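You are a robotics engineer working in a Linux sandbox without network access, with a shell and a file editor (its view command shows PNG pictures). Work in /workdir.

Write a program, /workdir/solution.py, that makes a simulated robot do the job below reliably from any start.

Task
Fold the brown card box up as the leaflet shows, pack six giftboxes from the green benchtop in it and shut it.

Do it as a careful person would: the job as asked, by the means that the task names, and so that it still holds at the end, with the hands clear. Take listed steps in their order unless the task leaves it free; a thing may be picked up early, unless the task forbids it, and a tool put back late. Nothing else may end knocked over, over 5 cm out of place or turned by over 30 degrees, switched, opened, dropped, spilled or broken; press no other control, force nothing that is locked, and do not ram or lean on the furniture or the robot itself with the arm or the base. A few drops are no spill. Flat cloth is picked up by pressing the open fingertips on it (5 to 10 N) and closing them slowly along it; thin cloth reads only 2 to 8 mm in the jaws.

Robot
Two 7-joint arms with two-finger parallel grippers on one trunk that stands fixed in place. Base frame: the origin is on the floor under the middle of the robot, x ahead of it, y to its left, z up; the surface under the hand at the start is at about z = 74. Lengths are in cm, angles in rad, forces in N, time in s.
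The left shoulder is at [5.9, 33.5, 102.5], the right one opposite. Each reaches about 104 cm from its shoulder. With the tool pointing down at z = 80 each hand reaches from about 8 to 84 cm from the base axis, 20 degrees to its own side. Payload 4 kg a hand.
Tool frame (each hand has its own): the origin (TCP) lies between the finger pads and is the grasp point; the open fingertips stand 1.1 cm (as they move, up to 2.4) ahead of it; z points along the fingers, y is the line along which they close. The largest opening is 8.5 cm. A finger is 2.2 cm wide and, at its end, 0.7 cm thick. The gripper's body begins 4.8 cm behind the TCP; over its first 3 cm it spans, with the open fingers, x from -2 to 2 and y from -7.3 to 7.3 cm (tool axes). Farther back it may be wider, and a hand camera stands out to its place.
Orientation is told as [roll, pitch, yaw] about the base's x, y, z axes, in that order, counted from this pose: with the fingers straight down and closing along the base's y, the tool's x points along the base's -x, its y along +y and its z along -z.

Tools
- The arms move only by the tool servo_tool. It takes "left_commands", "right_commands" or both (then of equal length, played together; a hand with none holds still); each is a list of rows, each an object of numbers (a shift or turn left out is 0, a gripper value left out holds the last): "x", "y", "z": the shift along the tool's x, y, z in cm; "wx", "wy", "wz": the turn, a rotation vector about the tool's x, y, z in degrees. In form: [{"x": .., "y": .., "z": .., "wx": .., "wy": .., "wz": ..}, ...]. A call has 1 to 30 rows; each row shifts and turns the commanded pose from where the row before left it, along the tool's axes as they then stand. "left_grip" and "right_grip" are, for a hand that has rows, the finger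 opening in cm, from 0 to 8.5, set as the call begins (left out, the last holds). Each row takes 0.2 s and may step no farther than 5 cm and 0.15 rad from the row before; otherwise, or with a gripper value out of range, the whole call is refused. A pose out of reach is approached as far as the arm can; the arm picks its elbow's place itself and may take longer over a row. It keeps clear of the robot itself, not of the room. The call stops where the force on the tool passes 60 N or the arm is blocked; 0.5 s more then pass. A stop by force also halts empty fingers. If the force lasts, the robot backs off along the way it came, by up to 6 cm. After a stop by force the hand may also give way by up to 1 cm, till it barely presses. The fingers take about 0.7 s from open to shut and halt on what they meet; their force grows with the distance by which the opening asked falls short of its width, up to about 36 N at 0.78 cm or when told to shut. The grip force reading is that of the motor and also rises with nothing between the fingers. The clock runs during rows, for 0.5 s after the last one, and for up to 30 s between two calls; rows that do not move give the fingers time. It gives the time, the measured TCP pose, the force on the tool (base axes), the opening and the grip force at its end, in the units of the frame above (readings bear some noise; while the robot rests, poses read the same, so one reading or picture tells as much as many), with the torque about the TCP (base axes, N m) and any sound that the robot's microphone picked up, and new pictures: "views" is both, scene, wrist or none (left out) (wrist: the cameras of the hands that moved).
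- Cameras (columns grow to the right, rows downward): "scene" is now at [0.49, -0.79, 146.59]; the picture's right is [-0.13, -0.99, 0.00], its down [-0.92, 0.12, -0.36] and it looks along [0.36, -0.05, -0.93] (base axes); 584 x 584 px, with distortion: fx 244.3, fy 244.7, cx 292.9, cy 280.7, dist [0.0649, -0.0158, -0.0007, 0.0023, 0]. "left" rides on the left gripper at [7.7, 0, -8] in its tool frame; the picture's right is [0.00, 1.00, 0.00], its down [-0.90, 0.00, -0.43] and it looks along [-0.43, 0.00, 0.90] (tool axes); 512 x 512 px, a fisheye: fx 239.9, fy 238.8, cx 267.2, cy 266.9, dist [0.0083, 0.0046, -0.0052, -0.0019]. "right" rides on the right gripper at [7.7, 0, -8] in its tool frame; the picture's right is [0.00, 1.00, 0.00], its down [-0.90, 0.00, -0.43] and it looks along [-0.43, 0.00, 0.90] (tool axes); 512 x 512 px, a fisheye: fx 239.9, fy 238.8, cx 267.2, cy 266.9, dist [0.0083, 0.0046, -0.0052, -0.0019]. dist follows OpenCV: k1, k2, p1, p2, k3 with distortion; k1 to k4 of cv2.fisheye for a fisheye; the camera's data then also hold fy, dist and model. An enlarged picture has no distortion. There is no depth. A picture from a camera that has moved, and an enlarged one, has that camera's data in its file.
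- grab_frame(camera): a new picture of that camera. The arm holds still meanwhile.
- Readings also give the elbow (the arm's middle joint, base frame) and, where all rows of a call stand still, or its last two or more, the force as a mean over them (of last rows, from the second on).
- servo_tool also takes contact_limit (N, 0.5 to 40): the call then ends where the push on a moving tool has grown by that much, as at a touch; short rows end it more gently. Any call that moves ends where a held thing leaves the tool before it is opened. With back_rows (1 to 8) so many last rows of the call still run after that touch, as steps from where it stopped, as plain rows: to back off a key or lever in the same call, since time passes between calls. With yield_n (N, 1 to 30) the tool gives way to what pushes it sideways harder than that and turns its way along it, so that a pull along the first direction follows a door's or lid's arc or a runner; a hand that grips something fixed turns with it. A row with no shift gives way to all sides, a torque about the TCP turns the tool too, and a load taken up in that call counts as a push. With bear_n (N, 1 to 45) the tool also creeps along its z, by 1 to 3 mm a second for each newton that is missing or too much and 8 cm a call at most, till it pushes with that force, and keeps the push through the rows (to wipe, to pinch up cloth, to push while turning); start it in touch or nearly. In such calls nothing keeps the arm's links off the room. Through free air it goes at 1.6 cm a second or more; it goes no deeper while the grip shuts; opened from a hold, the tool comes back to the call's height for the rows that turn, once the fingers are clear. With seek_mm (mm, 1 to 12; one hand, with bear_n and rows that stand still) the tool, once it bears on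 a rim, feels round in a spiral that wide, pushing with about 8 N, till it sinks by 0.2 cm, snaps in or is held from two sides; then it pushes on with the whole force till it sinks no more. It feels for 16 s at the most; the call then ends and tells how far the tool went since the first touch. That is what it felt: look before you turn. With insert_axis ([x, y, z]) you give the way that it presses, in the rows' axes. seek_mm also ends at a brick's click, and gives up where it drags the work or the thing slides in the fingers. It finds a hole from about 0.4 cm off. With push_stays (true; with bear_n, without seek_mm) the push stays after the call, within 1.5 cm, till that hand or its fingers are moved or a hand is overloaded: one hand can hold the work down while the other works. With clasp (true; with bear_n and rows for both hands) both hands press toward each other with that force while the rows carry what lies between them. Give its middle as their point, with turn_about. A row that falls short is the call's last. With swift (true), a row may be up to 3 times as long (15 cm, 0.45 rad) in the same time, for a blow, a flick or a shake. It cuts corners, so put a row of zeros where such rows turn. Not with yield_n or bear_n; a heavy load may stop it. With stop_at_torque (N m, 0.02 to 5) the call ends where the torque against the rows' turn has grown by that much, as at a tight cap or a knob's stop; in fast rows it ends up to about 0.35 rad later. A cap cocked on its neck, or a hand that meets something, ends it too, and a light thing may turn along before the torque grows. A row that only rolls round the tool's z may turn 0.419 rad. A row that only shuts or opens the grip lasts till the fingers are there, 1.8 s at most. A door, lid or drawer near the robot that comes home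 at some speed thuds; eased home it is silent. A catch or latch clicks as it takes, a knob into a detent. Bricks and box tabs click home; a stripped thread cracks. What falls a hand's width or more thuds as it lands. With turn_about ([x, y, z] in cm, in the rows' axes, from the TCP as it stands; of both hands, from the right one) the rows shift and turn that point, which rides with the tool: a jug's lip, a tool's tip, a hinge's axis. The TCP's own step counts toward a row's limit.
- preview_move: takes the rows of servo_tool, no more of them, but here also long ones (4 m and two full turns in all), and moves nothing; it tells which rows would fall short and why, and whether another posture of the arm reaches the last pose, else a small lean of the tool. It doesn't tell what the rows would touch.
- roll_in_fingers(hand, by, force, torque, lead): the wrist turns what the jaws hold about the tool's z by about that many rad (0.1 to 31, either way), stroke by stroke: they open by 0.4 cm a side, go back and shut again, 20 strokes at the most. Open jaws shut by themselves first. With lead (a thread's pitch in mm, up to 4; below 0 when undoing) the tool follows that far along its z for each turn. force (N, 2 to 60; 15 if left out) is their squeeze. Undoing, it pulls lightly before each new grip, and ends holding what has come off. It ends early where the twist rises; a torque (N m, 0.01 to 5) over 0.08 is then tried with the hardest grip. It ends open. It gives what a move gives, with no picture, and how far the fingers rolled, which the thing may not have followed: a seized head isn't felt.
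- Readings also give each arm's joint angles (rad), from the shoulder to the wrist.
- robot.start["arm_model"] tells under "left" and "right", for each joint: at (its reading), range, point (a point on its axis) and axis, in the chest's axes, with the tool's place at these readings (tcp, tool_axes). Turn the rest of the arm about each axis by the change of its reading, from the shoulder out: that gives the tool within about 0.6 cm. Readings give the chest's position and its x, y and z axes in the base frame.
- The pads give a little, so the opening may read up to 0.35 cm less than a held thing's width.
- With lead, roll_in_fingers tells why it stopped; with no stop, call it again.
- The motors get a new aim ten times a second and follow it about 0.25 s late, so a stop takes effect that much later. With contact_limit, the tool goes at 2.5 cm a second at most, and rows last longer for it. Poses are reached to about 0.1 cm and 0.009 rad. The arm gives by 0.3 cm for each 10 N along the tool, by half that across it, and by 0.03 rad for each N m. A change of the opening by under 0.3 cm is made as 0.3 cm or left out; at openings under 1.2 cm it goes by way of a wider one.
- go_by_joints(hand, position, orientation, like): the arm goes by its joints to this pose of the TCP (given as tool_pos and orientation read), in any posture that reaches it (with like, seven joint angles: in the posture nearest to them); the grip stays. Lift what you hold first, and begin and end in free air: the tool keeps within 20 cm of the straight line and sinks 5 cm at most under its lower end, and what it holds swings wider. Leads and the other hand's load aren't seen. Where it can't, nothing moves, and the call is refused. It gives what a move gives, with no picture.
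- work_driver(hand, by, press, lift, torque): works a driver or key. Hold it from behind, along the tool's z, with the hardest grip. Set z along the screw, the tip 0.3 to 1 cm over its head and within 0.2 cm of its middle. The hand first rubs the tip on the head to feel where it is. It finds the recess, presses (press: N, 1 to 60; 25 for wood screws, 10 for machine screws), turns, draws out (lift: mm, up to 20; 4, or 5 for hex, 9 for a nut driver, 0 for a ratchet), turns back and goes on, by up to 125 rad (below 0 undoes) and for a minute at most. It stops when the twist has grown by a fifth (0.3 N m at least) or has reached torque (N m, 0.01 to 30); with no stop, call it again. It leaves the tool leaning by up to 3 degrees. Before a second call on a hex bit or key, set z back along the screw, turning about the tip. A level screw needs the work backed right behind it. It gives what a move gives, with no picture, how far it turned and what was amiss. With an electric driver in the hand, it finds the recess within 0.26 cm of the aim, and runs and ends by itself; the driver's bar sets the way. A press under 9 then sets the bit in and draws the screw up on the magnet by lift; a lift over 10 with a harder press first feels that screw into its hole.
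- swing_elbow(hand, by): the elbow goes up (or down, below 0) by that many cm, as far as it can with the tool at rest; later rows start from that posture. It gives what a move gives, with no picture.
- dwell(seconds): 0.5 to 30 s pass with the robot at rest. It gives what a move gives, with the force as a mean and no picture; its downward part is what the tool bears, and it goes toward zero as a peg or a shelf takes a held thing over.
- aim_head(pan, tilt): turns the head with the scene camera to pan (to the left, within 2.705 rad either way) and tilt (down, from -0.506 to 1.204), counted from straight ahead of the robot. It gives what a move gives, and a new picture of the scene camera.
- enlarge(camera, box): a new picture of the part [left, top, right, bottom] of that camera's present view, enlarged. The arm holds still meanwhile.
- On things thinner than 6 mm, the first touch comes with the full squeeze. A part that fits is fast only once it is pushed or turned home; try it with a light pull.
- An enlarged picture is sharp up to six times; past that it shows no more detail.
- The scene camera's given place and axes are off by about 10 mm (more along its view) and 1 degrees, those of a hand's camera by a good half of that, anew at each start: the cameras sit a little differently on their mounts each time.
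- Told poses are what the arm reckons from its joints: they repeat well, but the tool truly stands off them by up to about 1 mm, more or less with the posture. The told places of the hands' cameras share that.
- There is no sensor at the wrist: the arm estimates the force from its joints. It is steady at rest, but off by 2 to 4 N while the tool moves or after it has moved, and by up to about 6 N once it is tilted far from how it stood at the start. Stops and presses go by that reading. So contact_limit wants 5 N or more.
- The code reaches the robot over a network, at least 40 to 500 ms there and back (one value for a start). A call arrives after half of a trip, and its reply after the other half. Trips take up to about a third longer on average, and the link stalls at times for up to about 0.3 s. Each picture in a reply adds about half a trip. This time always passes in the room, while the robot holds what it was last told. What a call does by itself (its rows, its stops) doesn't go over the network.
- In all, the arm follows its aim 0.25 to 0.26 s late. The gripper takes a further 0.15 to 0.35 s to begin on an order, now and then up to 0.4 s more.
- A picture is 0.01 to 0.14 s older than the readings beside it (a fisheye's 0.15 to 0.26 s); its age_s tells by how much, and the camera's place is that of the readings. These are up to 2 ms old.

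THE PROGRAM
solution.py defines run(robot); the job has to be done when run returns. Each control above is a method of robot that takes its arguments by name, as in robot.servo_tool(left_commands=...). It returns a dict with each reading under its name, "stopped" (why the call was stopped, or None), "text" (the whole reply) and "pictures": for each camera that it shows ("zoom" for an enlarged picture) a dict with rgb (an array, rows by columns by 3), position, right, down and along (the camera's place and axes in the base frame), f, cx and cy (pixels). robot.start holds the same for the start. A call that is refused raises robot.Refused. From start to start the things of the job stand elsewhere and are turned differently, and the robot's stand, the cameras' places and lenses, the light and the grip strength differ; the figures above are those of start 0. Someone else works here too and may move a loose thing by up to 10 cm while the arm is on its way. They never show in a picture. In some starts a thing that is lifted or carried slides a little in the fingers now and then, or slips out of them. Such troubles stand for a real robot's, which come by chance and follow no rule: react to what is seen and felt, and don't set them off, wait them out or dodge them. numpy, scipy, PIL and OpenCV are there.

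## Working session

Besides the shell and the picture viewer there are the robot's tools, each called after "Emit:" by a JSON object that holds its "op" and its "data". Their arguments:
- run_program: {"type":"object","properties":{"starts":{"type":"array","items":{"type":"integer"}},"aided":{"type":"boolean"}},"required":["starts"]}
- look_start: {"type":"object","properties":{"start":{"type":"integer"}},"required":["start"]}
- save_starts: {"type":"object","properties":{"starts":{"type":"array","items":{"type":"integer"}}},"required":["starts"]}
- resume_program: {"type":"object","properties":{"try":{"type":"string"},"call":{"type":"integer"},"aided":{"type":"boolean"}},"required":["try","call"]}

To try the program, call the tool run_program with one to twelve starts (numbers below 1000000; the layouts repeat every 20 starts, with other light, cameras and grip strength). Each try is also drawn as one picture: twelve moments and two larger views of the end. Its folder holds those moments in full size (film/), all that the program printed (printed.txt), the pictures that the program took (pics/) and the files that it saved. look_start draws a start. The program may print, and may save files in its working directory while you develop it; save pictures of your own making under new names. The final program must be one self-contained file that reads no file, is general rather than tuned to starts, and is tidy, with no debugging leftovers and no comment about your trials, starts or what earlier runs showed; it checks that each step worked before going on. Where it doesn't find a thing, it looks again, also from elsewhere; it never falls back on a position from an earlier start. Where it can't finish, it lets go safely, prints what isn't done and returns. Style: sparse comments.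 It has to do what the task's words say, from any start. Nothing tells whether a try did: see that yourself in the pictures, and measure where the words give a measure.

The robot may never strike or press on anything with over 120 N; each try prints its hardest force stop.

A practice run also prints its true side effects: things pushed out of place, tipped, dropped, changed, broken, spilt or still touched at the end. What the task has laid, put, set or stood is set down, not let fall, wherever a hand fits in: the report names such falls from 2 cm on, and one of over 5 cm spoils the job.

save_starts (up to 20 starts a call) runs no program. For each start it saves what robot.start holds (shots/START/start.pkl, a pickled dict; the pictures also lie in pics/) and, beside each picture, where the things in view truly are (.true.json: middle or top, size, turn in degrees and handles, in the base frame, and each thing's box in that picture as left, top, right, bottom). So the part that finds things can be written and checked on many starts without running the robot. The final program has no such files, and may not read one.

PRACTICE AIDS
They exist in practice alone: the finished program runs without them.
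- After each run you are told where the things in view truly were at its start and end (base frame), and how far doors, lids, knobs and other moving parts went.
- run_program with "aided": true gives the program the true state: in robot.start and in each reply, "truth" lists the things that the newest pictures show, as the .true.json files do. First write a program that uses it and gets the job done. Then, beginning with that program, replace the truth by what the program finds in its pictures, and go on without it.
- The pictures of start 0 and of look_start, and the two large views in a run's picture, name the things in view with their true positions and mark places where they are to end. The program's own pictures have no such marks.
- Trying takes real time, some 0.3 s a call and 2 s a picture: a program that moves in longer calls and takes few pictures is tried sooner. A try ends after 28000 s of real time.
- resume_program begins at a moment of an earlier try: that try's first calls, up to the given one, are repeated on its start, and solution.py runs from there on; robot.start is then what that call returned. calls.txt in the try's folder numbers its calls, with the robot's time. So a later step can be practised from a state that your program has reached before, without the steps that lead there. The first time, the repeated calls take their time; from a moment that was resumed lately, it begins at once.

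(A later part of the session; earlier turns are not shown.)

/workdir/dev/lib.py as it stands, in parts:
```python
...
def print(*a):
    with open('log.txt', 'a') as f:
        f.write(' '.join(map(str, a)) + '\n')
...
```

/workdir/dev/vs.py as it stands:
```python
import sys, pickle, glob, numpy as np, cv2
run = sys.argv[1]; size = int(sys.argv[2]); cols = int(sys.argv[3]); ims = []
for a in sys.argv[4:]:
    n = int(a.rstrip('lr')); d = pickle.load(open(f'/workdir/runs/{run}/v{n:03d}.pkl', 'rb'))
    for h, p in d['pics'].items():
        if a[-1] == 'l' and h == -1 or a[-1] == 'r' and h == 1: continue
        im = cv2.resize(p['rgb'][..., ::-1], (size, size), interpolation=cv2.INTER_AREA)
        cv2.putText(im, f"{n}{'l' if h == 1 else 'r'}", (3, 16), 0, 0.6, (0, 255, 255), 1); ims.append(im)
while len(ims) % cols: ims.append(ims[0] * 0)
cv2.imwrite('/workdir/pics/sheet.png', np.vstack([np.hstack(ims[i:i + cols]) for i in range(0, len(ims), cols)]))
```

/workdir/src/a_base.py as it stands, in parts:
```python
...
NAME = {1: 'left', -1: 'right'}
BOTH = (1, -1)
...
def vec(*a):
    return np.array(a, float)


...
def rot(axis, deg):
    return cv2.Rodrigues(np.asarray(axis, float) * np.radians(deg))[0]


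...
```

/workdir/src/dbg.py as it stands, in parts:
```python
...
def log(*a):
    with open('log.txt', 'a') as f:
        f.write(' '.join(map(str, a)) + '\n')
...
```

View /workdir/pics/sheet.png

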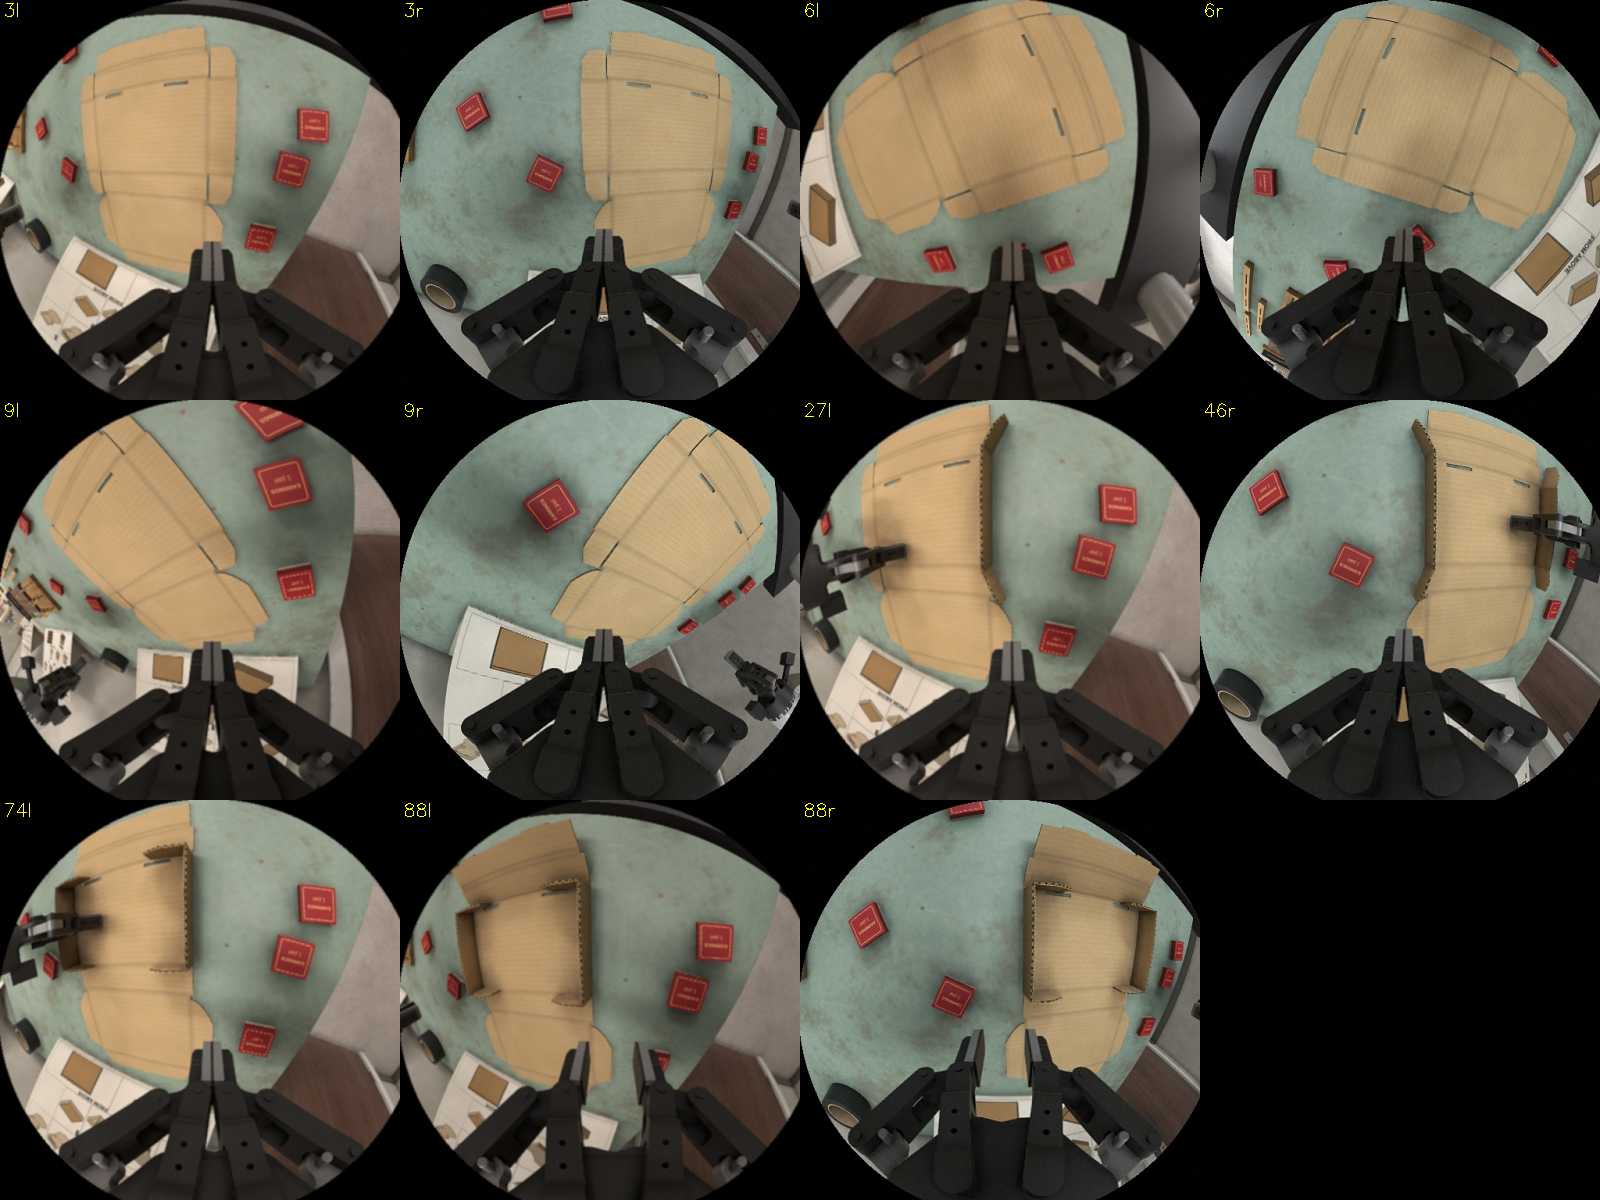

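```bash
cd /workdir; ls runs/040_start0/v*.pkl | xargs -n1 basename | tr '\n' ' '; python3 dev/vs.py 040_start0 400 4 145l 155l 173 192 204l 214l 221 227 307 313l 339r
```

```text
v095.pkl v145.pkl v155.pkl v162.pkl v173.pkl v181.pkl v192.pkl v196.pkl v204.pkl v214.pkl v217.pkl v219.pkl v221.pkl v227.pkl v233.pkl v235.pkl v237.pkl v243.pkl v249.pkl v251.pkl v253.pkl v259.pkl v265.pkl v267.pkl v269.pkl v275.pkl v281.pkl v283.pkl v285.pkl v291.pkl v297.pkl v299.pkl v301.pkl v307.pkl v313.pkl v339.pkl 
```

View /workdir/pics/sheet.png

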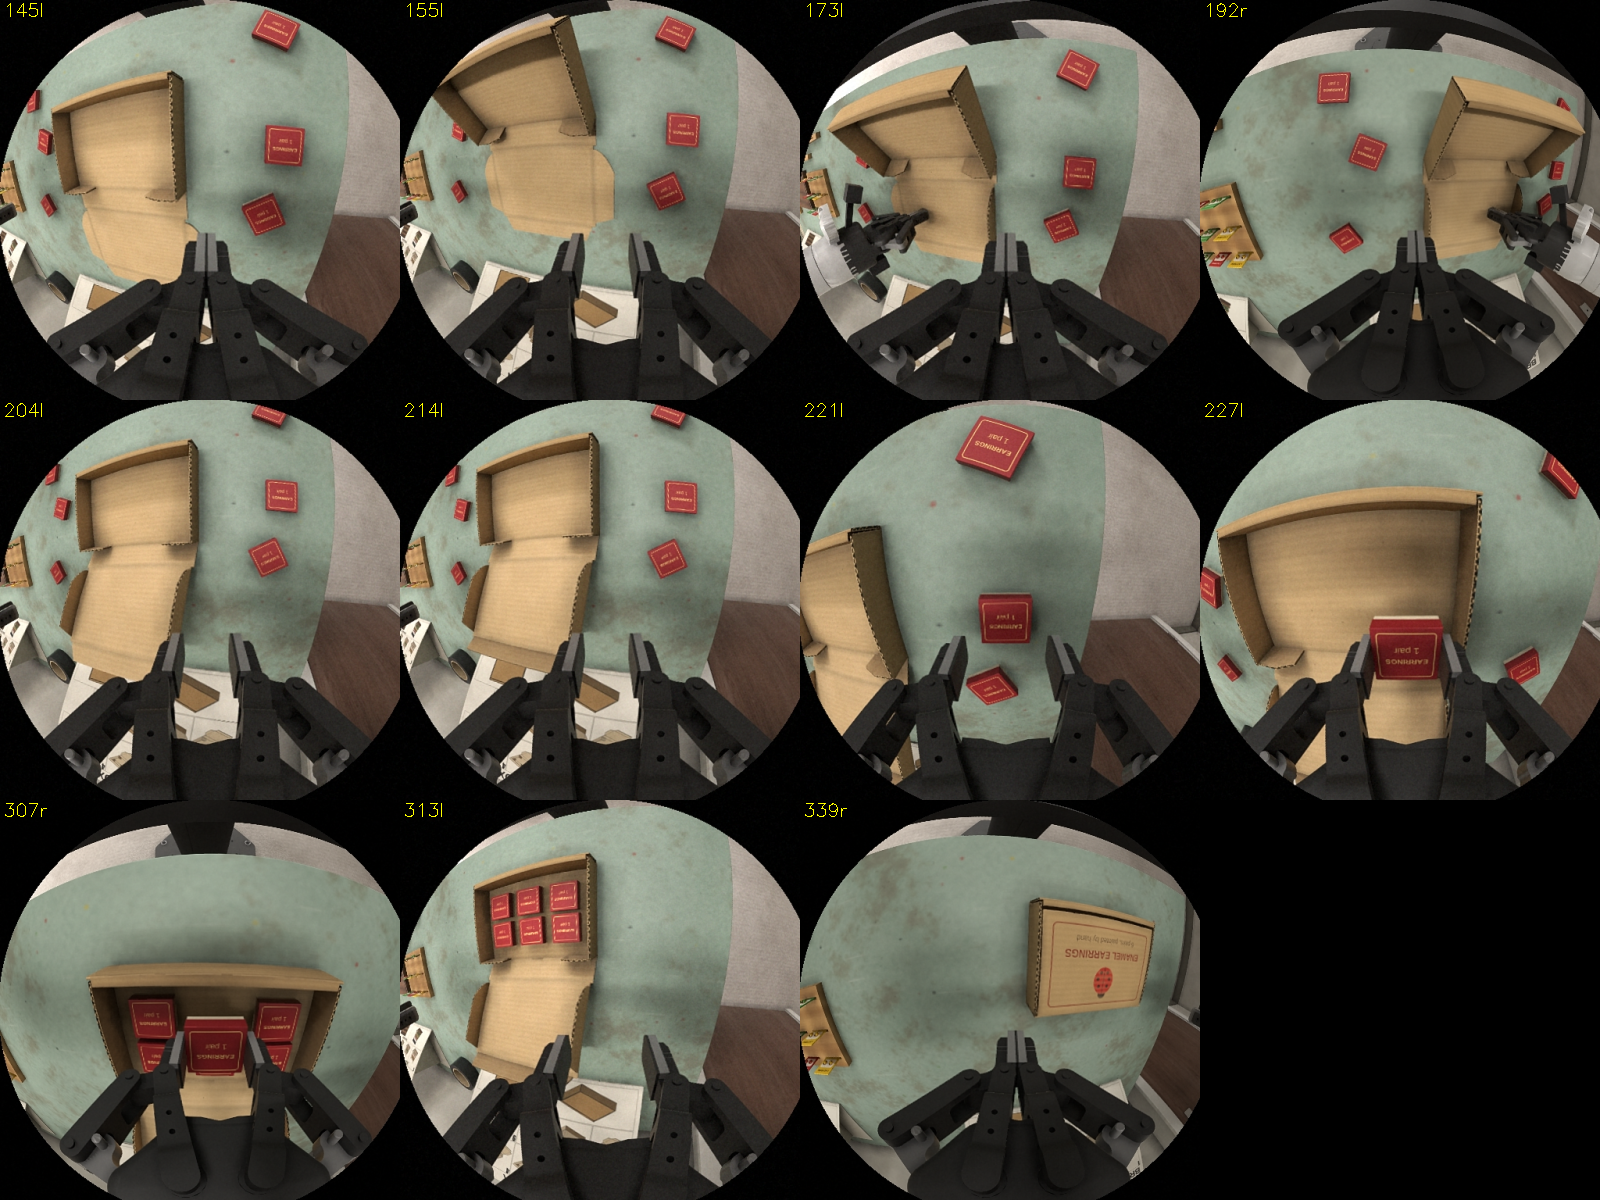

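```bash
cd /workdir; cat > dev/rect.py <<'EOF'
import sys, pickle, numpy as np, cv2
d = pickle.load(open('/workdir/runs/041_start1/v003.pkl', 'rb'))
p = d['pics'][-1]; print({k: v for k, v in p.items() if k != 'rgb'}); b = d['seen']
def proj(p, P):
    c = (P - p['position']) @ np.array([p['right'], p['down'], p['along']]).T
    r = np.hypot(c[..., 0], c[..., 1]) + 1e-9; t = np.arctan2(r, c[..., 2])
    k = t * (1 + sum(x * t ** (2 * i + 2) for i, x in enumerate(p['dist']))) / r
    return (p['f'] * k * c[..., 0] + p['cx']).astype('f4'), (p['fy'] * k * c[..., 1] + p['cy']).astype('f4')
S = 30
u, v = np.meshgrid(np.arange(-18, 30, 1 / S), np.arange(-16, -1, 1 / S))
c, s = np.cos(np.radians(b['yaw'])), np.sin(np.radians(b['yaw']))
P = np.stack([b['x'] + c * u - s * v, b['y'] + s * u + c * v, 74.25 + 0 * u], -1)
ims = []
for n in (3, 6):
    p = pickle.load(open(f'/workdir/runs/041_start1/v00{n}.pkl', 'rb'))['pics'][-1]
    im = cv2.remap(p['rgb'][..., ::-1].copy(), *proj(p, P), cv2.INTER_CUBIC)
    for k in range(-18, 30, 2): cv2.line(im, ((k + 18) * S, 0), ((k + 18) * S, 8), (0, 0, 0)); cv2.putText(im, str(k), ((k + 18) * S - 8, 22), 0, 0.4, (0, 0, 0))
    for k in range(-16, -1): cv2.line(im, (0, (k + 16) * S), (8, (k + 16) * S), (0, 0, 0)); cv2.putText(im, str(k), (10, (k + 16) * S + 4), 0, 0.4, (0, 0, 0))
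    ims.append(im)
cv2.imwrite('/workdir/pics/sheet.png', np.vstack(ims))
EOF
python3 dev/rect.py; python3 - <<'EOF'
import json,glob
seen={}
for f in glob.glob('/workdir/shots/*/pics/*.true.json'):
    j=json.load(open(f)); j=j if isinstance(j,list) else j.get('things',j)
    for t in j:
        if t['name'].startswith(('brown','gift')): seen.setdefault(t['name'],t.get('size'))
print(seen)
EOF
```

```text
{'position': array([ 43.12, -18.08, 100.29]), 'right': array([-0.2706,  0.9397,  0.2094]), 'down': array([0.8942, 0.1646, 0.4162]), 'along': array([ 0.3567,  0.2999, -0.8848]), 'f': 239.9, 'cx': 267.2, 'cy': 266.9, 'fy': 238.8, 'dist': array([ 0.0083,  0.0046, -0.0052, -0.0019]), 'model': 'fisheye', 'age_s': 0.207}
{'brown card box': [20.3, 14.3, 0.3], 'giftbox': [4.2, 4.2, 1.6], 'brown card box inside': [17.6, 10.6], 'brown card box left side': None, 'brown card box left front ear': None, 'brown card box left back ear': None, 'brown card box front wall': None, 'brown card box wall top': None, 'brown card box back wall': None, 'brown card box left lid wing': None, 'brown card box inner wall': None, 'brown card box right side': None, 'brown card box right front ear': None, 'brown card box right back ear': None, 'brown card box right lid wing': None, 'brown card box lid': None, 'brown card box lid flap': None}
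```

View /workdir/pics/sheet.png

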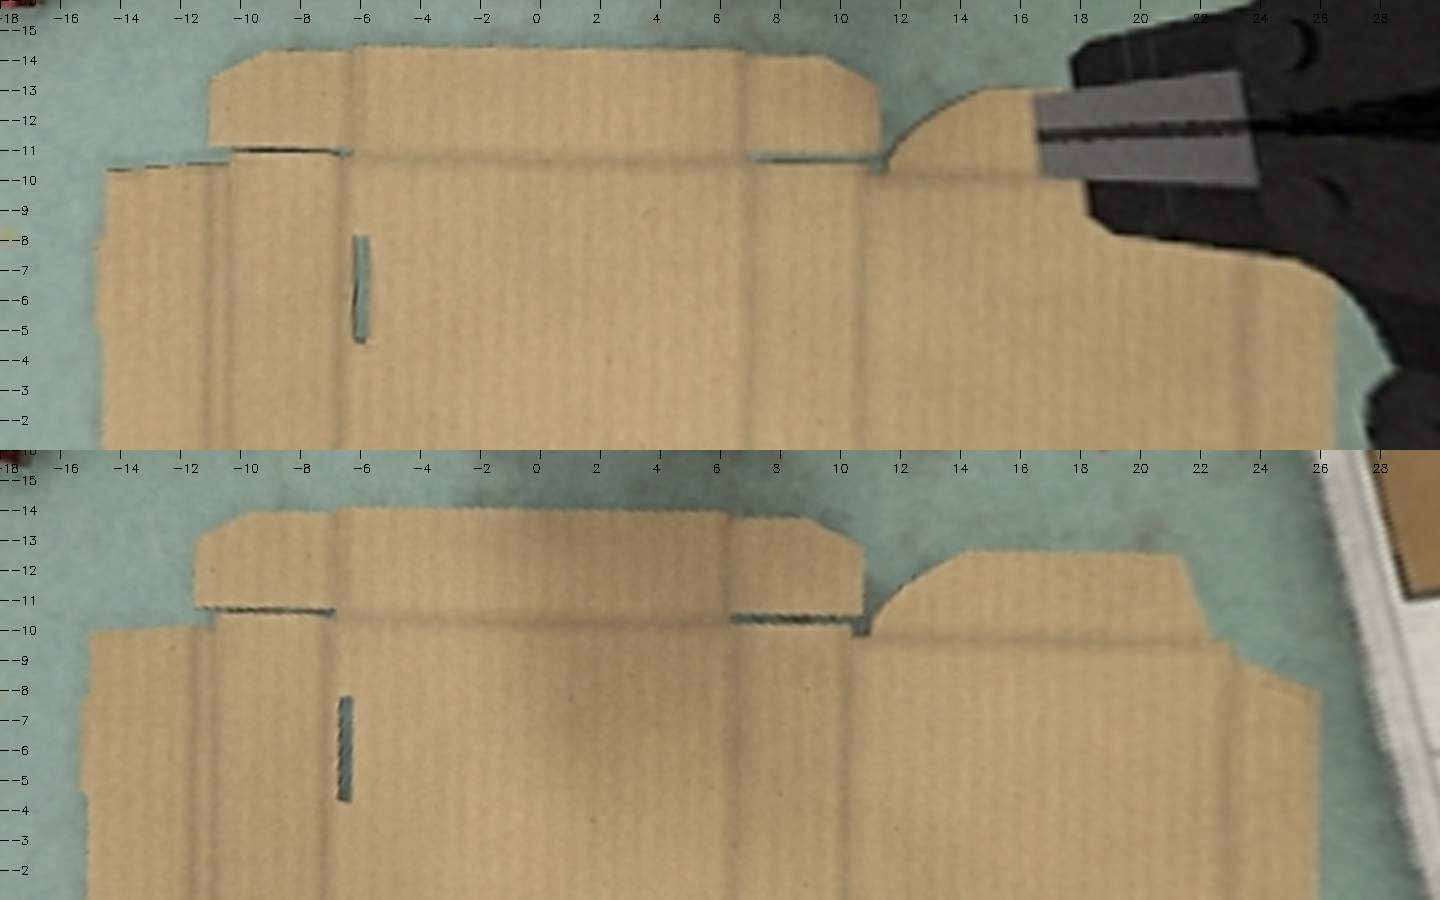

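```bash
cd /workdir; cat > dev/col.py <<'EOF'
import pickle, json, glob, numpy as np, cv2
def proj(p, P):
    c = (P - p['position']) @ np.array([p['right'], p['down'], p['along']]).T
    r = np.hypot(c[..., 0], c[..., 1]) + 1e-9; t = np.arctan2(r, c[..., 2])
    k = t * (1 + sum(x * t ** (2 * i + 2) for i, x in enumerate(p['dist']))) / r
    return (p['f'] * k * c[..., 0] + p['cx']).astype('f4'), (p['fy'] * k * c[..., 1] + p['cy']).astype('f4')
for k in range(20):
    s = pickle.load(open(f'/workdir/shots/{k}/start.pkl', 'rb'))
    T = [t for f in glob.glob(f'/workdir/shots/{k}/pics/*.true.json') for t in (lambda j: j if isinstance(j, list) else j['things'])(json.load(open(f)))]
    b = [t for t in T if t['name'] == 'brown card box'][0]; yaw = np.radians(b['yaw'] + 90); c, sn = np.cos(yaw), np.sin(yaw)
    o = f"{k:2d} L{np.round(s['left_tool_pos'])} R{np.round(s['right_tool_pos'])} "
    for cam in ('left', 'right'):
        p = s['pictures'][cam]; im = p['rgb'].astype('f4') + 4
        def med(u, v):
            P = np.stack([b['centre'][0] + c * u - sn * v, b['centre'][1] + sn * u + c * v, 74 + 0 * u], -1)
            x = cv2.remap(im, *proj(p, P), cv2.INTER_LINEAR).reshape(-1, 3); x = x[x.max(1) > 50]
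            return f"{np.median(np.log(x[:, 0] / x[:, 1])):+.2f},{np.median(np.log(x[:, 1] / x[:, 2])):+.2f},{np.median(x[:, 1]):3.0f}" if len(x) else '-'
        o += '| c ' + med(*np.meshgrid(np.arange(-12, 20.), np.arange(-8, 8.))) + ' t ' + med(*np.meshgrid(np.arange(-12, 20.), np.r_[-22:-16., 16:22.]))
    print(o)
EOF
python3 dev/col.py
```

```text
 0 L[ 48.  25. 102.] R[ 52. -15.  98.] | c +0.18,+0.32,167 t -0.07,+0.12,141| c +0.18,+0.33,158 t -0.08,+0.13,128
 1 L[51. 18. 98.] R[ 50. -21. 104.] | c +0.20,+0.32,170 t -0.06,+0.12,158| c +0.14,+0.29,155 t -0.12,+0.09,136
 2 L[ 48.  32. 100.] R[ 53. -11. 101.] | c +0.19,+0.34,151 t -0.07,+0.13,134| c +0.25,+0.38,122 t -0.02,+0.16,107
 3 L[ 53.  10. 102.] R[ 47. -27. 108.] | c +0.20,+0.37,156 t -0.06,+0.17,135| c +0.18,+0.38,138 t -0.09,+0.17,119
 4 L[ 50.  21. 104.] R[ 53. -33. 102.] | c +0.21,+0.34,152 t -0.04,+0.14,132| c +0.23,+0.34,125 t -0.03,+0.13,107
 5 L[ 48.  26. 106.] R[ 44. -14. 108.] | c +0.19,+0.26,154 t -0.07,+0.07,137| c +0.18,+0.28,140 t -0.08,+0.08,122
 6 L[50. 32. 98.] R[ 52. -15. 101.] | c +0.21,+0.36,149 t -0.05,+0.15,131| c +0.21,+0.37,145 t -0.05,+0.16,129
 7 L[ 50.  38. 102.] R[ 52. -15. 104.] | c +0.22,+0.36,153 t -0.04,+0.15,138| c +0.17,+0.33,131 t -0.10,+0.12,113
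 8 L[ 44.  14. 107.] R[ 50. -22. 104.] | c +0.16,+0.34,146 t -0.11,+0.14,127| c +0.20,+0.36,138 t -0.07,+0.15,120
 9 L[ 47.  27. 106.] R[ 52. -15. 101.] | c +0.15,+0.24,141 t -0.12,+0.04,128| c +0.13,+0.23,141 t -0.14,+0.03,125
10 L[ 44.  13. 106.] R[ 46. -29. 104.] | c +0.17,+0.30,164 t -0.08,+0.11,143| c +0.18,+0.33,186 t -0.08,+0.13,161
11 L[ 44.  13. 105.] R[ 53. -28.  97.] | c +0.08,+0.18,148 t -0.19,-0.02,137| c +0.13,+0.20,130 t -0.14,+0.00,114
12 L[ 47.  27. 105.] R[ 50. -21. 104.] | c +0.21,+0.32,184 t -0.04,+0.12,176| c +0.21,+0.34,155 t -0.04,+0.13,148
13 L[51. 18. 98.] R[ 44. -13. 105.] | c +0.18,+0.29,156 t -0.07,+0.09,141| c +0.12,+0.31,167 t -0.14,+0.11,148
14 L[ 51.  37. 106.] R[ 52. -16. 103.] | c +0.17,+0.30,162 t -0.08,+0.10,139| c +0.18,+0.33,165 t -0.07,+0.13,141
15 L[ 48.  25. 107.] R[ 45. -11. 107.] | c +0.13,+0.25,186 t -0.13,+0.06,165| c +0.13,+0.30,147 t -0.13,+0.10,128
16 L[ 46.  28. 104.] R[ 45.  -9. 105.] | c +0.21,+0.34,128 t -0.05,+0.14,113| c +0.17,+0.32,147 t -0.10,+0.12,127
17 L[ 50.  22. 101.] R[ 49. -24. 104.] | c +0.18,+0.37,147 t -0.07,+0.16,131| c +0.17,+0.37,151 t -0.09,+0.16,134
18 L[ 57.   5. 106.] R[ 52. -35.  98.] | c +0.17,+0.32,155 t -0.09,+0.11,149| c +0.21,+0.34,124 t -0.07,+0.14,116
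19 L[ 54.   7. 103.] R[ 51. -44. 100.] | c +0.18,+0.35,179 t -0.07,+0.15,159| c +0.14,+0.30,160 t -0.11,+0.10,147
```

```bash
cd /workdir; cp src/b_eyes.py dev/b_eyes_stub.py; cat > src/b_eyes.py <<'EOF'


CARD, HALF = 0.25, 0.125
BASE_U, BASE_V, EAR_U, WING_V = 7.15, 10.15, 6.85, 9.7
WALL, RIM, LID = 3.91, 4.075, 13.28
GIFT, GIFT_HEIGHT = 4.2, 1.6
CARD_TINT = vec(0.26, 0.205)  # log(R/G) and log(G/B) of the card, less those of the bench


def mirrored(*corners):
    return corners + tuple((u, -v) for u, v in corners[::-1])


def slab(corners, low, high):
    """Points round the lower and the upper face of a flat piece, anticlockwise."""
    corners = vec(*corners)
    if cv2.contourArea(corners.astype(np.float32), True) < 0:
        corners = corners[::-1]
    ring = np.vstack([np.linspace(a, b, int(np.linalg.norm(b - a) / 0.6) + 1, endpoint=False)
                      for a, b in zip(corners, np.roll(corners, -1, 0))])
    return np.stack([np.c_[ring, np.full(len(ring), z)] for z in (low, high)])


def blank_panels():
    """Each panel's parent, a point on its crease, the way it lies from there, and its outline."""
    yield 'tilt', None, X * BASE_U, -X, mirrored((-BASE_U, BASE_V), (BASE_U, BASE_V))
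    yield 'front wall', 'tilt', X * -BASE_U, -X, mirrored((-11.1, BASE_V), (-BASE_U, BASE_V))
    yield 'wall top', 'front wall', X * -11.1, -X, mirrored((-11.75, 9.9), (-11.1, 9.9))
    yield 'inner wall', 'wall top', X * -11.75, -X, mirrored(
        (-15.55, 3.6), (-15.85, 4), (-15.85, 7), (-15.55, 7.4), (-15.55, 9.65), (-11.75, 9.85))
    yield 'back wall', 'tilt', X * BASE_U, X, mirrored((BASE_U, BASE_V), (11.06, BASE_V))
    yield 'lid', 'back wall', X * 11.06, X, mirrored((11.06, WING_V), (24.34, WING_V))
    yield 'lid flap', 'lid', X * 24.34, X, mirrored((24.34, 9.3), (27.4, 8.2))
    for h in BOTH:
        side, flip = NAME[h] + ' side', vec(1, h)
        yield side, 'tilt', Y * h * BASE_V, Y * h, flip * [(-EAR_U, BASE_V), (EAR_U, BASE_V), (EAR_U, 14.05), (-EAR_U, 14.05)]
        for end, name, tip in ((-1, ' front ear', 11.7), (1, ' back ear', 11.3)):
            yield NAME[h] + name, side, X * end * EAR_U, X * end, vec(end, h) * [
                (EAR_U, 10.35), (tip, 10.35), (tip, 13), (tip - 1.75, 13.85), (EAR_U, 13.85)]
        yield NAME[h] + ' lid wing', 'lid', Y * h * WING_V, Y * h, flip * [
            (11.7, WING_V), (23.5, WING_V), (22.6, 12.75), (15.2, 12.75), (13.2, 11.8), (12.2, 10.8)]


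PANELS = {name: (parent, crease + HALF * Z, np.cross(way, Z), slab(outline, 0, CARD))
          for name, parent, crease, way, outline in blank_panels()}
GIFT_SLAB = slab(mirrored((-GIFT / 2, GIFT / 2), (GIFT / 2, GIFT / 2)), 0.3, GIFT_HEIGHT)
POSE = {'x': 2, 'y': 2, 'yaw': 5}
MOUNT = {h: {(h, i): 0.5 if i < 3 else 0.7 for i in range(6)} for h in BOTH}


def panel_frames(box):
    frames = {None: (rot(Z, box['yaw']), vec(box['x'], box['y'], box['z']))}
    for name, (parent, crease, axis, _) in PANELS.items():
        (R, t), turn = frames[parent], rot(axis, box[name])
        frames[name] = R @ turn, t + R @ (crease - turn @ crease)
    return frames


def box_slabs(box):
    frames = panel_frames(box)
    return [panel[3] @ frames[name][0].T + frames[name][1] for name, panel in PANELS.items()]


def gift_slabs(gift):
    R = rot(Z, gift['yaw']) @ rot(Y, gift.get('pitch', 0))
    return [(GIFT_SLAB - Z * GIFT_HEIGHT / 2) @ R.T + vec(gift['x'], gift['y'], gift['z'] + GIFT_HEIGHT / 2)]


def sample(image, pixels):
    return ndimage.map_coordinates(image, [pixels[..., 1], pixels[..., 0]], order=1)


class Shot:
    """A hand camera's picture, with each pixel's vote (-1 to 1) for being card and for being giftbox."""

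    def __init__(self, hand, picture):
        self.hand, self.picture = hand, picture
        self.axes = np.column_stack([picture[k] for k in ('right', 'down', 'along')])
        rgb = cv2.GaussianBlur(picture['rgb'].astype(np.float32), (0, 0), 0.7)
        self.light = np.log(rgb + 4)
        tint = self.light[..., :2] - self.light[..., 1:]
        lit = tint[rgb.max(2) > 70]
        counts = ndimage.gaussian_filter(np.histogram2d(*lit.T, 100, [(-0.3, 0.7)] * 2)[0], 1.5)
        a, b = np.round(CARD_TINT * 100).astype(int)
        both = counts[:38, :60] * (np.sqrt(counts[a:a + 38, b:b + 60]) + 0.01)
        tint -= np.argwhere(both == both.max())[0] / 100 - 0.295
        seen = np.clip((rgb.max(2) - 38) / 20, 0, 1)
        self.red = seen * np.clip((tint[..., 0] - tint[..., 1] - 0.5) / 0.2, -1, 1)
        warm = np.clip(3 * (tint @ vec(1, 2) / (CARD_TINT @ vec(1, 2)) - 0.5), -1, 1)
        self.card = seen * warm * np.clip((0.4 - tint[..., 0] + tint[..., 1]) / 0.15, 0, 1)

    def project(self, points, state):
        p, mount = self.picture, [state[key] for key in MOUNT[self.hand]]
        ray = (points - p['position'] - self.axes @ mount[:3]) @ self.axes @ rot(mount[3:], 1)
        off = np.hypot(ray[..., 0], ray[..., 1]) + 1e-9
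        angle = np.minimum(np.arctan2(off, ray[..., 2]), 1.45)
        angle = angle * np.polyval([*p['dist'][::-1], 1], angle ** 2)
        return ray[..., :2] * (angle / off)[..., None] * (p['f'], p['fy']) + (p['cx'], p['cy'])

    def silhouette(self, slabs, state):
        mask = np.zeros(self.card.shape, np.uint8)
        for low, high in (self.project(s, state) for s in slabs):
            for share in np.linspace(0, 1, min(int(np.abs(high - low).max()) // 2 + 2, 12)):
                cv2.fillPoly(mask, [np.round(16 * (low + share * (high - low))).astype(np.int32)], 1, shift=4)
        return mask

    def edges(self, slabs, state, layer, reach):
        """The slabs' outline points, their normals, and how far off along these the picture has its edge."""
        mask, rings = self.silhouette(slabs, state), [self.project(s, state) for s in slabs]
        start, end = np.hstack(rings), np.hstack([np.roll(ring, -1, 1) for ring in rings])
        middle, normal = (start + end) / 2, (end - start)[0] @ [[0, -1], [1, 0]]
        length = np.linalg.norm(normal, axis=1)
        normal /= length[:, None] + 1e-9
        centre, thick = middle.mean(0), np.abs(((middle[1] - middle[0]) * normal).sum(1))[:, None] / 2 + 2.5
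        ahead, behind = (sample(mask, centre + way * thick * normal) for way in (1, -1))
        normal *= np.where(ahead > 0, -1, 1)[:, None]
        index = np.flatnonzero((ahead * behind == 0) & (length > 1.5))
        face, normal = (((middle[1] - middle[0]) * normal).sum(1) > 0)[index].astype(int), normal[index]
        middle = middle[face, index]
        steps = np.arange(-reach - 3, reach + 3.1, 0.5)
        votes = sample(getattr(self, layer), middle[:, None] + steps[:, None] * normal[:, None])
        runs = ndimage.uniform_filter1d(votes, 5, axis=1)
        inside, outside = runs[:, 2:-10], runs[:, 10:-2]
        best = (inside - outside - 0.3 * np.abs(steps[6:-6]) / reach).argmax(1)
        rows = np.arange(len(best))
        window = votes[rows[:, None], best[:, None] + np.arange(13)]
        offset = steps[best + 6] + window.sum(1) / 4 - (window[:, :2].mean(1) + window[:, -2:].mean(1)) * 13 / 8
        clear = (inside[rows, best] > 0.5) & (outside[rows, best] < -0.5)
        return (face[clear], index[clear]), normal[clear], offset[clear]


def fit(shots, state, model, spread, layer='card', reaches=(14, 7, 4, 3)):
    """Adjust the keys of spread, each by about its value there, till the model's outline lies on the pictures' edges."""
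    state, keys, scale = dict(state), list(spread), vec(*spread.values())
    moved = np.zeros(len(keys))

    def middles(state):
        return np.hstack([(s + np.roll(s, -1, 1)) / 2 for s in model(state)])

    for reach in np.repeat(reaches, 2):
        found = [shot.edges(model(state), state, layer, reach) for shot in shots]
        trials = [state] + [{**state, key: state[key] + 0.01} for key in keys]
        depth = np.array([np.concatenate([(shot.project(points[which], trial) * normal).sum(1)
                                          for shot, (which, normal, _) in zip(shots, found)])
                          for trial, points in zip(trials, map(middles, trials))])
        slopes, offset = (depth[1:] - depth[0]).T * scale / 0.01, np.concatenate([f[2] for f in found])
        step = np.zeros(len(keys))
        for _ in range(4):
            weighted = slopes.T * 0.3 / (1 + ((offset - slopes @ step) / (0.3 * reach)) ** 2)
            step = np.linalg.solve(weighted @ slopes + np.eye(len(keys)), weighted @ offset - moved)
        moved += step
        state.update({key: state[key] + change for key, change in zip(keys, step * scale)})
    return state


def overlap(shots, state, model, layer='card'):
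    """The votes within the model's outline: their sum, and their share of all that are cast there."""
    votes = np.concatenate([getattr(shot, layer)[shot.silhouette(model(state), state) > 0] for shot in shots])
    return votes.sum(), votes.sum() / (np.abs(votes).sum() + 200)


def search(shots, box, far, turns):
    """Rough poses, best first, that put the panels on card and their surroundings off it."""
    here = {**box, 'x': 0, 'y': 0, 'yaw': 0}
    on = np.vstack([(s[1, ::5] - s[1].mean(0)) * 0.75 + s[1].mean(0) for s in box_slabs(here)])
    ring = np.vstack([slab(mirrored((-7 - d, 10 + d), (27 + d, 10 + d)), box['z'], 0)[0, ::5] for d in (2, 5.5, 10)])
    shifts = np.stack(np.meshgrid(*[np.arange(-far, far + 0.1, 1.5)] * 2, [0]), -1).reshape(-1, 1, 3) + (box['x'], box['y'], 0)
    scores = np.zeros((len(turns), len(shifts)))
    for shot in shots:
        covered = cv2.dilate(shot.silhouette(box_slabs(box), box), np.ones((9, 9)))
        off = ring[sample(covered, shot.project(ring @ rot(Z, box['yaw']).T + (box['x'], box['y'], 0), box)) == 0]
        for row, turn in zip(scores, turns):
            for points, sign in ((on, 1), (off, -1)):
                votes = sample(shot.card, shot.project(points @ rot(Z, box['yaw'] + turn).T + shifts, box))
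                row += sign * votes.sum(1) / max(len(points), 1)
    best = np.argsort(-scores.max(1))[:3]
    return [{**box, 'yaw': box['yaw'] + turns[k], **dict(zip('xy', shifts[scores[k].argmax(), 0]))} for k in best]


def gift_distance(gift, spots):
    local = np.abs((np.asarray(spots) - gift[:2]) @ rot(Z, gift[2])[:2, :2]) - GIFT / 2
    return (np.linalg.norm(np.maximum(local, 0), axis=1) + np.minimum(local.max(1), 0)).min()
EOF
cat > dev/off.py <<'EOF'
import pickle, glob, json, time, sys
exec(open('/workdir/src/a_base.py').read() + open('/workdir/src/b_eyes.py').read())
def load(run, n): return pickle.load(open(f'/workdir/runs/{run}/v{n:03d}.pkl', 'rb'))
def shots_of(d): return [Shot(h, p) for h, p in d['pics'].items()]
def fresh(): return {**dict.fromkeys(['x', 'y', 'yaw', *PANELS, *MOUNT[1], *MOUNT[-1]], 0.0), 'z': 74.0}
def draw(shot, state, model=None, layer='card', size=None):
    model = model or box_slabs
    im = np.ascontiguousarray(shot.picture['rgb'][..., ::-1]); k = 2; im = cv2.resize(im, None, fx=k, fy=k, interpolation=cv2.INTER_CUBIC)
    sl = model(state); which, n, off = shot.edges(sl, state, layer, 4)
    for s in sl: cv2.polylines(im, [np.round(16 * (k * shot.project(s[1], state) + 0.5)).astype('i4')], True, (255, 0, 0), 1, cv2.LINE_AA, 4)
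    mid = shot.project(np.hstack([(s + np.roll(s, -1, 1)) / 2 for s in sl])[which], state)
    for q, o in zip(mid + n * off[:, None], off): cv2.circle(im, tuple(np.round(k * q + 0.5).astype(int).tolist()), 2, (0, 255, 0) if abs(o) < 1 else (0, 0, 255), -1)
    return cv2.resize(im, (size, size), interpolation=cv2.INTER_AREA) if size else im
def sheet(ims, cols):
    while len(ims) % cols: ims.append(ims[0] * 0)
    cv2.imwrite('/workdir/pics/sheet.png', np.vstack([np.hstack(ims[i:i + cols]) for i in range(0, len(ims), cols)]))
def calib(run):
    ds = [load(run, n) for n in (3, 6, 9)]; sh = [s for d in ds for s in shots_of(d)]
    st = fresh(); st.update({k: ds[0]['true'][k] for k in ('x', 'y', 'yaw')})
    return fit(sh, st, box_slabs, {**POSE, 'z': 0.3, **MOUNT[1], **MOUNT[-1]}), sh, ds[0]['true']
EOF
cat > dev/t1.py <<'EOF'
from off import *
for run in ['036_start0','036_start1','036_start2','036_start3','041_start13','041_start17']:
    t0 = time.time(); st, sh, T = calib(run)
    res = [s.edges(box_slabs(st), st, 'card', 3)[2] for s in sh]
    print(run, f"{time.time()-t0:.1f}s", np.round([st[k] - T[k] for k in ('x', 'y', 'yaw')], 2), round(st['z'], 2), np.round([st[k] for h in BOTH for k in MOUNT[h]], 1), [f'{len(r)}:{np.mean(r):.1f}/{np.std(r):.1f}' for r in res])
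sheet([draw(s, st, size=700) for s in sh[:4]], 2)
EOF
cd dev; python3 t1.py
```

```text
036_start0 0.6s [ 0.18 -0.1  -0.18] 74.25 [ 0.1  0.4  0.1  0.3  0.4  0.2 -0.5  0.2 -1.6 -0.2  0.1 -0.2] ['233:0.1/0.6', '233:0.0/0.5', '251:0.2/0.6', '259:0.2/0.6', '203:-0.1/0.5', '223:0.1/0.5']
036_start1 0.6s [ 0.14 -0.08  0.22] 74.05 [-0.2 -0.4 -0.   0.  -0.  -0.5  0.4  0.3 -1.1 -0.1 -0.1  0.4] ['231:-0.0/0.5', '228:0.1/0.5', '248:0.2/0.5', '260:0.1/0.5', '213:0.0/0.4', '220:-0.0/0.5']
036_start2 0.5s [0.01 0.02 0.11] 73.9 [ 0.5 -0.2 -0.1 -0.3 -0.1 -0.4  0.6  0.3 -0.  -0.   0.5 -0.1] ['231:0.0/0.5', '235:0.1/0.5', '244:0.2/0.5', '244:0.1/0.5', '209:-0.1/0.5', '210:0.1/0.5']
036_start3 0.5s [ 0.1  -0.18  0.48] 74.09 [-0.3  0.7  0.5 -0.4  0.3 -0.5 -0.5  0.1  0.4  0.2  0.5  0.5] ['233:0.2/0.5', '235:-0.1/0.7', '239:0.0/0.6', '250:0.4/0.6', '200:0.0/0.6', '203:-0.1/0.6']
041_start13 0.5s [-0.05  0.01  0.57] 73.9 [-0.6  0.3  0.7 -0.1  0.1 -0.4 -0.2  0.2 -0.3  0.4  0.1 -0.1] ['229:0.1/0.5', '230:0.2/0.5', '237:0.1/0.5', '258:0.1/0.6', '198:0.1/0.6', '209:0.0/0.5']
041_start17 0.5s [ 0.08  0.15 -0.04] 74.11 [ 0.3  0.2  0.2  0.7  0.1  0.1 -0.2  0.4  0.5 -0.4 -0.4 -0. ] ['235:-0.0/0.5', '229:0.1/0.5', '251:0.3/0.6', '236:-0.0/0.5', '204:-0.0/0.6', '195:0.2/0.6']
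```

View /workdir/pics/sheet.png

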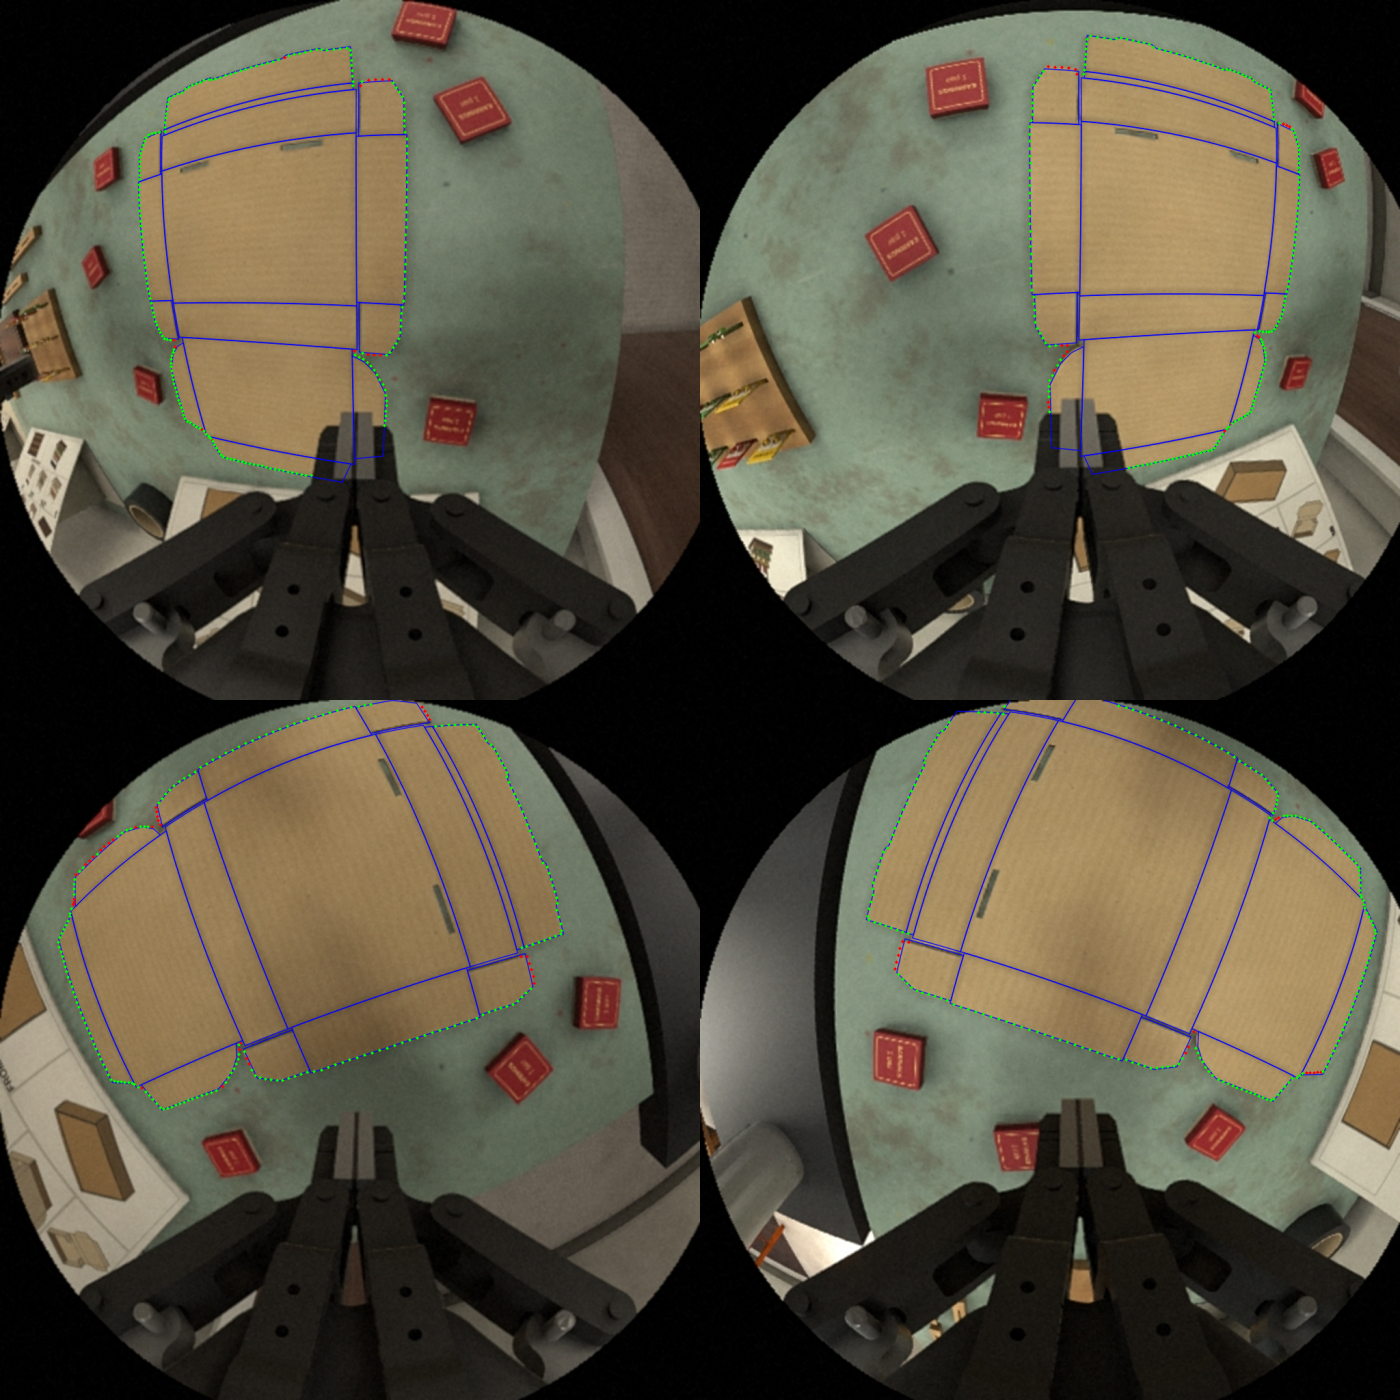

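```bash
cd /workdir/dev; cat > t2.py <<'EOF'
from off import *
import collections
acc = collections.defaultdict(list)
flat = np.hstack([(s + np.roll(s, -1, 1)) / 2 for s in [p[3] for p in PANELS.values()]])[1]
for run in ['036_start0','036_start1','036_start2','036_start3','041_start13','041_start17']:
    ds = [load(run, n) for n in (3, 6, 9)]; sh = [s for d in ds for s in shots_of(d)]; T = ds[0]['true']
    st = fresh(); st.update({k: T[k] for k in ('x', 'y', 'yaw')})
    st = fit(sh, st, box_slabs, {**POSE, **MOUNT[1], **MOUNT[-1]})
    print(run, np.round([st[k] - T[k] for k in ('x', 'y', 'yaw')], 2))
    for s in sh:
        (f, i), n, off = s.edges(box_slabs(st), st, 'card', 4)
        P = np.hstack([(x + np.roll(x, -1, 1)) / 2 for x in box_slabs(st)]); D = np.hstack([np.roll(x, -1, 1) - x for x in box_slabs(st)])[0]
        out = np.cross(D, Z); out /= np.linalg.norm(out, axis=1)[:, None]
        k = ((s.project(P[f, i] + 0.1 * out[i], st) - s.project(P[f, i], st)) * n).sum(1) / 0.1
        for j, o, kk in zip(i, off, k):
            if kk > 6: acc[(round(flat[j, 0], 1), round(abs(flat[j, 1]), 1))].append(o / kk)
print(' '.join(f'({u},{v}):{np.median(x):+.2f}' for (u, v), x in sorted(acc.items()) if len(x) > 5 and (abs(np.median(x)) > 0.045)))
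EOF
python3 t2.py
```

```text
036_start0 [ 0.14 -0.1  -0.18]
036_start1 [ 0.14 -0.08  0.22]
036_start2 [0.02 0.02 0.11]
036_start3 [ 0.09 -0.18  0.47]
041_start13 [-0.04  0.02  0.56]
041_start17 [ 0.06  0.15 -0.04]
(-15.7,3.8):-0.07 (-15.6,9.4):-0.05 (-15.3,9.7):-0.09 (-14.7,9.7):-0.06 (-11.7,10.6):+0.17 (-11.7,11.1):+0.22 (-11.7,11.7):+0.22 (-11.7,12.2):+0.22 (-11.7,12.7):+0.19 (-11.4,10.4):-0.16 (11.1,13.1):-0.05 (11.3,9.7):+0.12 (11.3,11.1):+0.14 (11.3,11.7):+0.13 (11.3,12.2):+0.12 (11.3,12.7):+0.08 (11.8,9.9):+0.12 (12.0,10.2):+0.17 (12.1,10.6):+0.12 (12.4,11.0):+0.11 (12.7,11.3):+0.10 (14.0,12.2):+0.07 (14.4,12.4):+0.09 (15.0,12.6):+0.09 (16.1,12.8):+0.05 (16.6,12.8):+0.06 (17.2,12.8):+0.06 (17.8,12.8):+0.05 (25.1,9.0):-0.08 (25.6,8.8):-0.11 (26.1,8.7):-0.11 (26.6,8.5):-0.13 (27.1,8.3):-0.17
```

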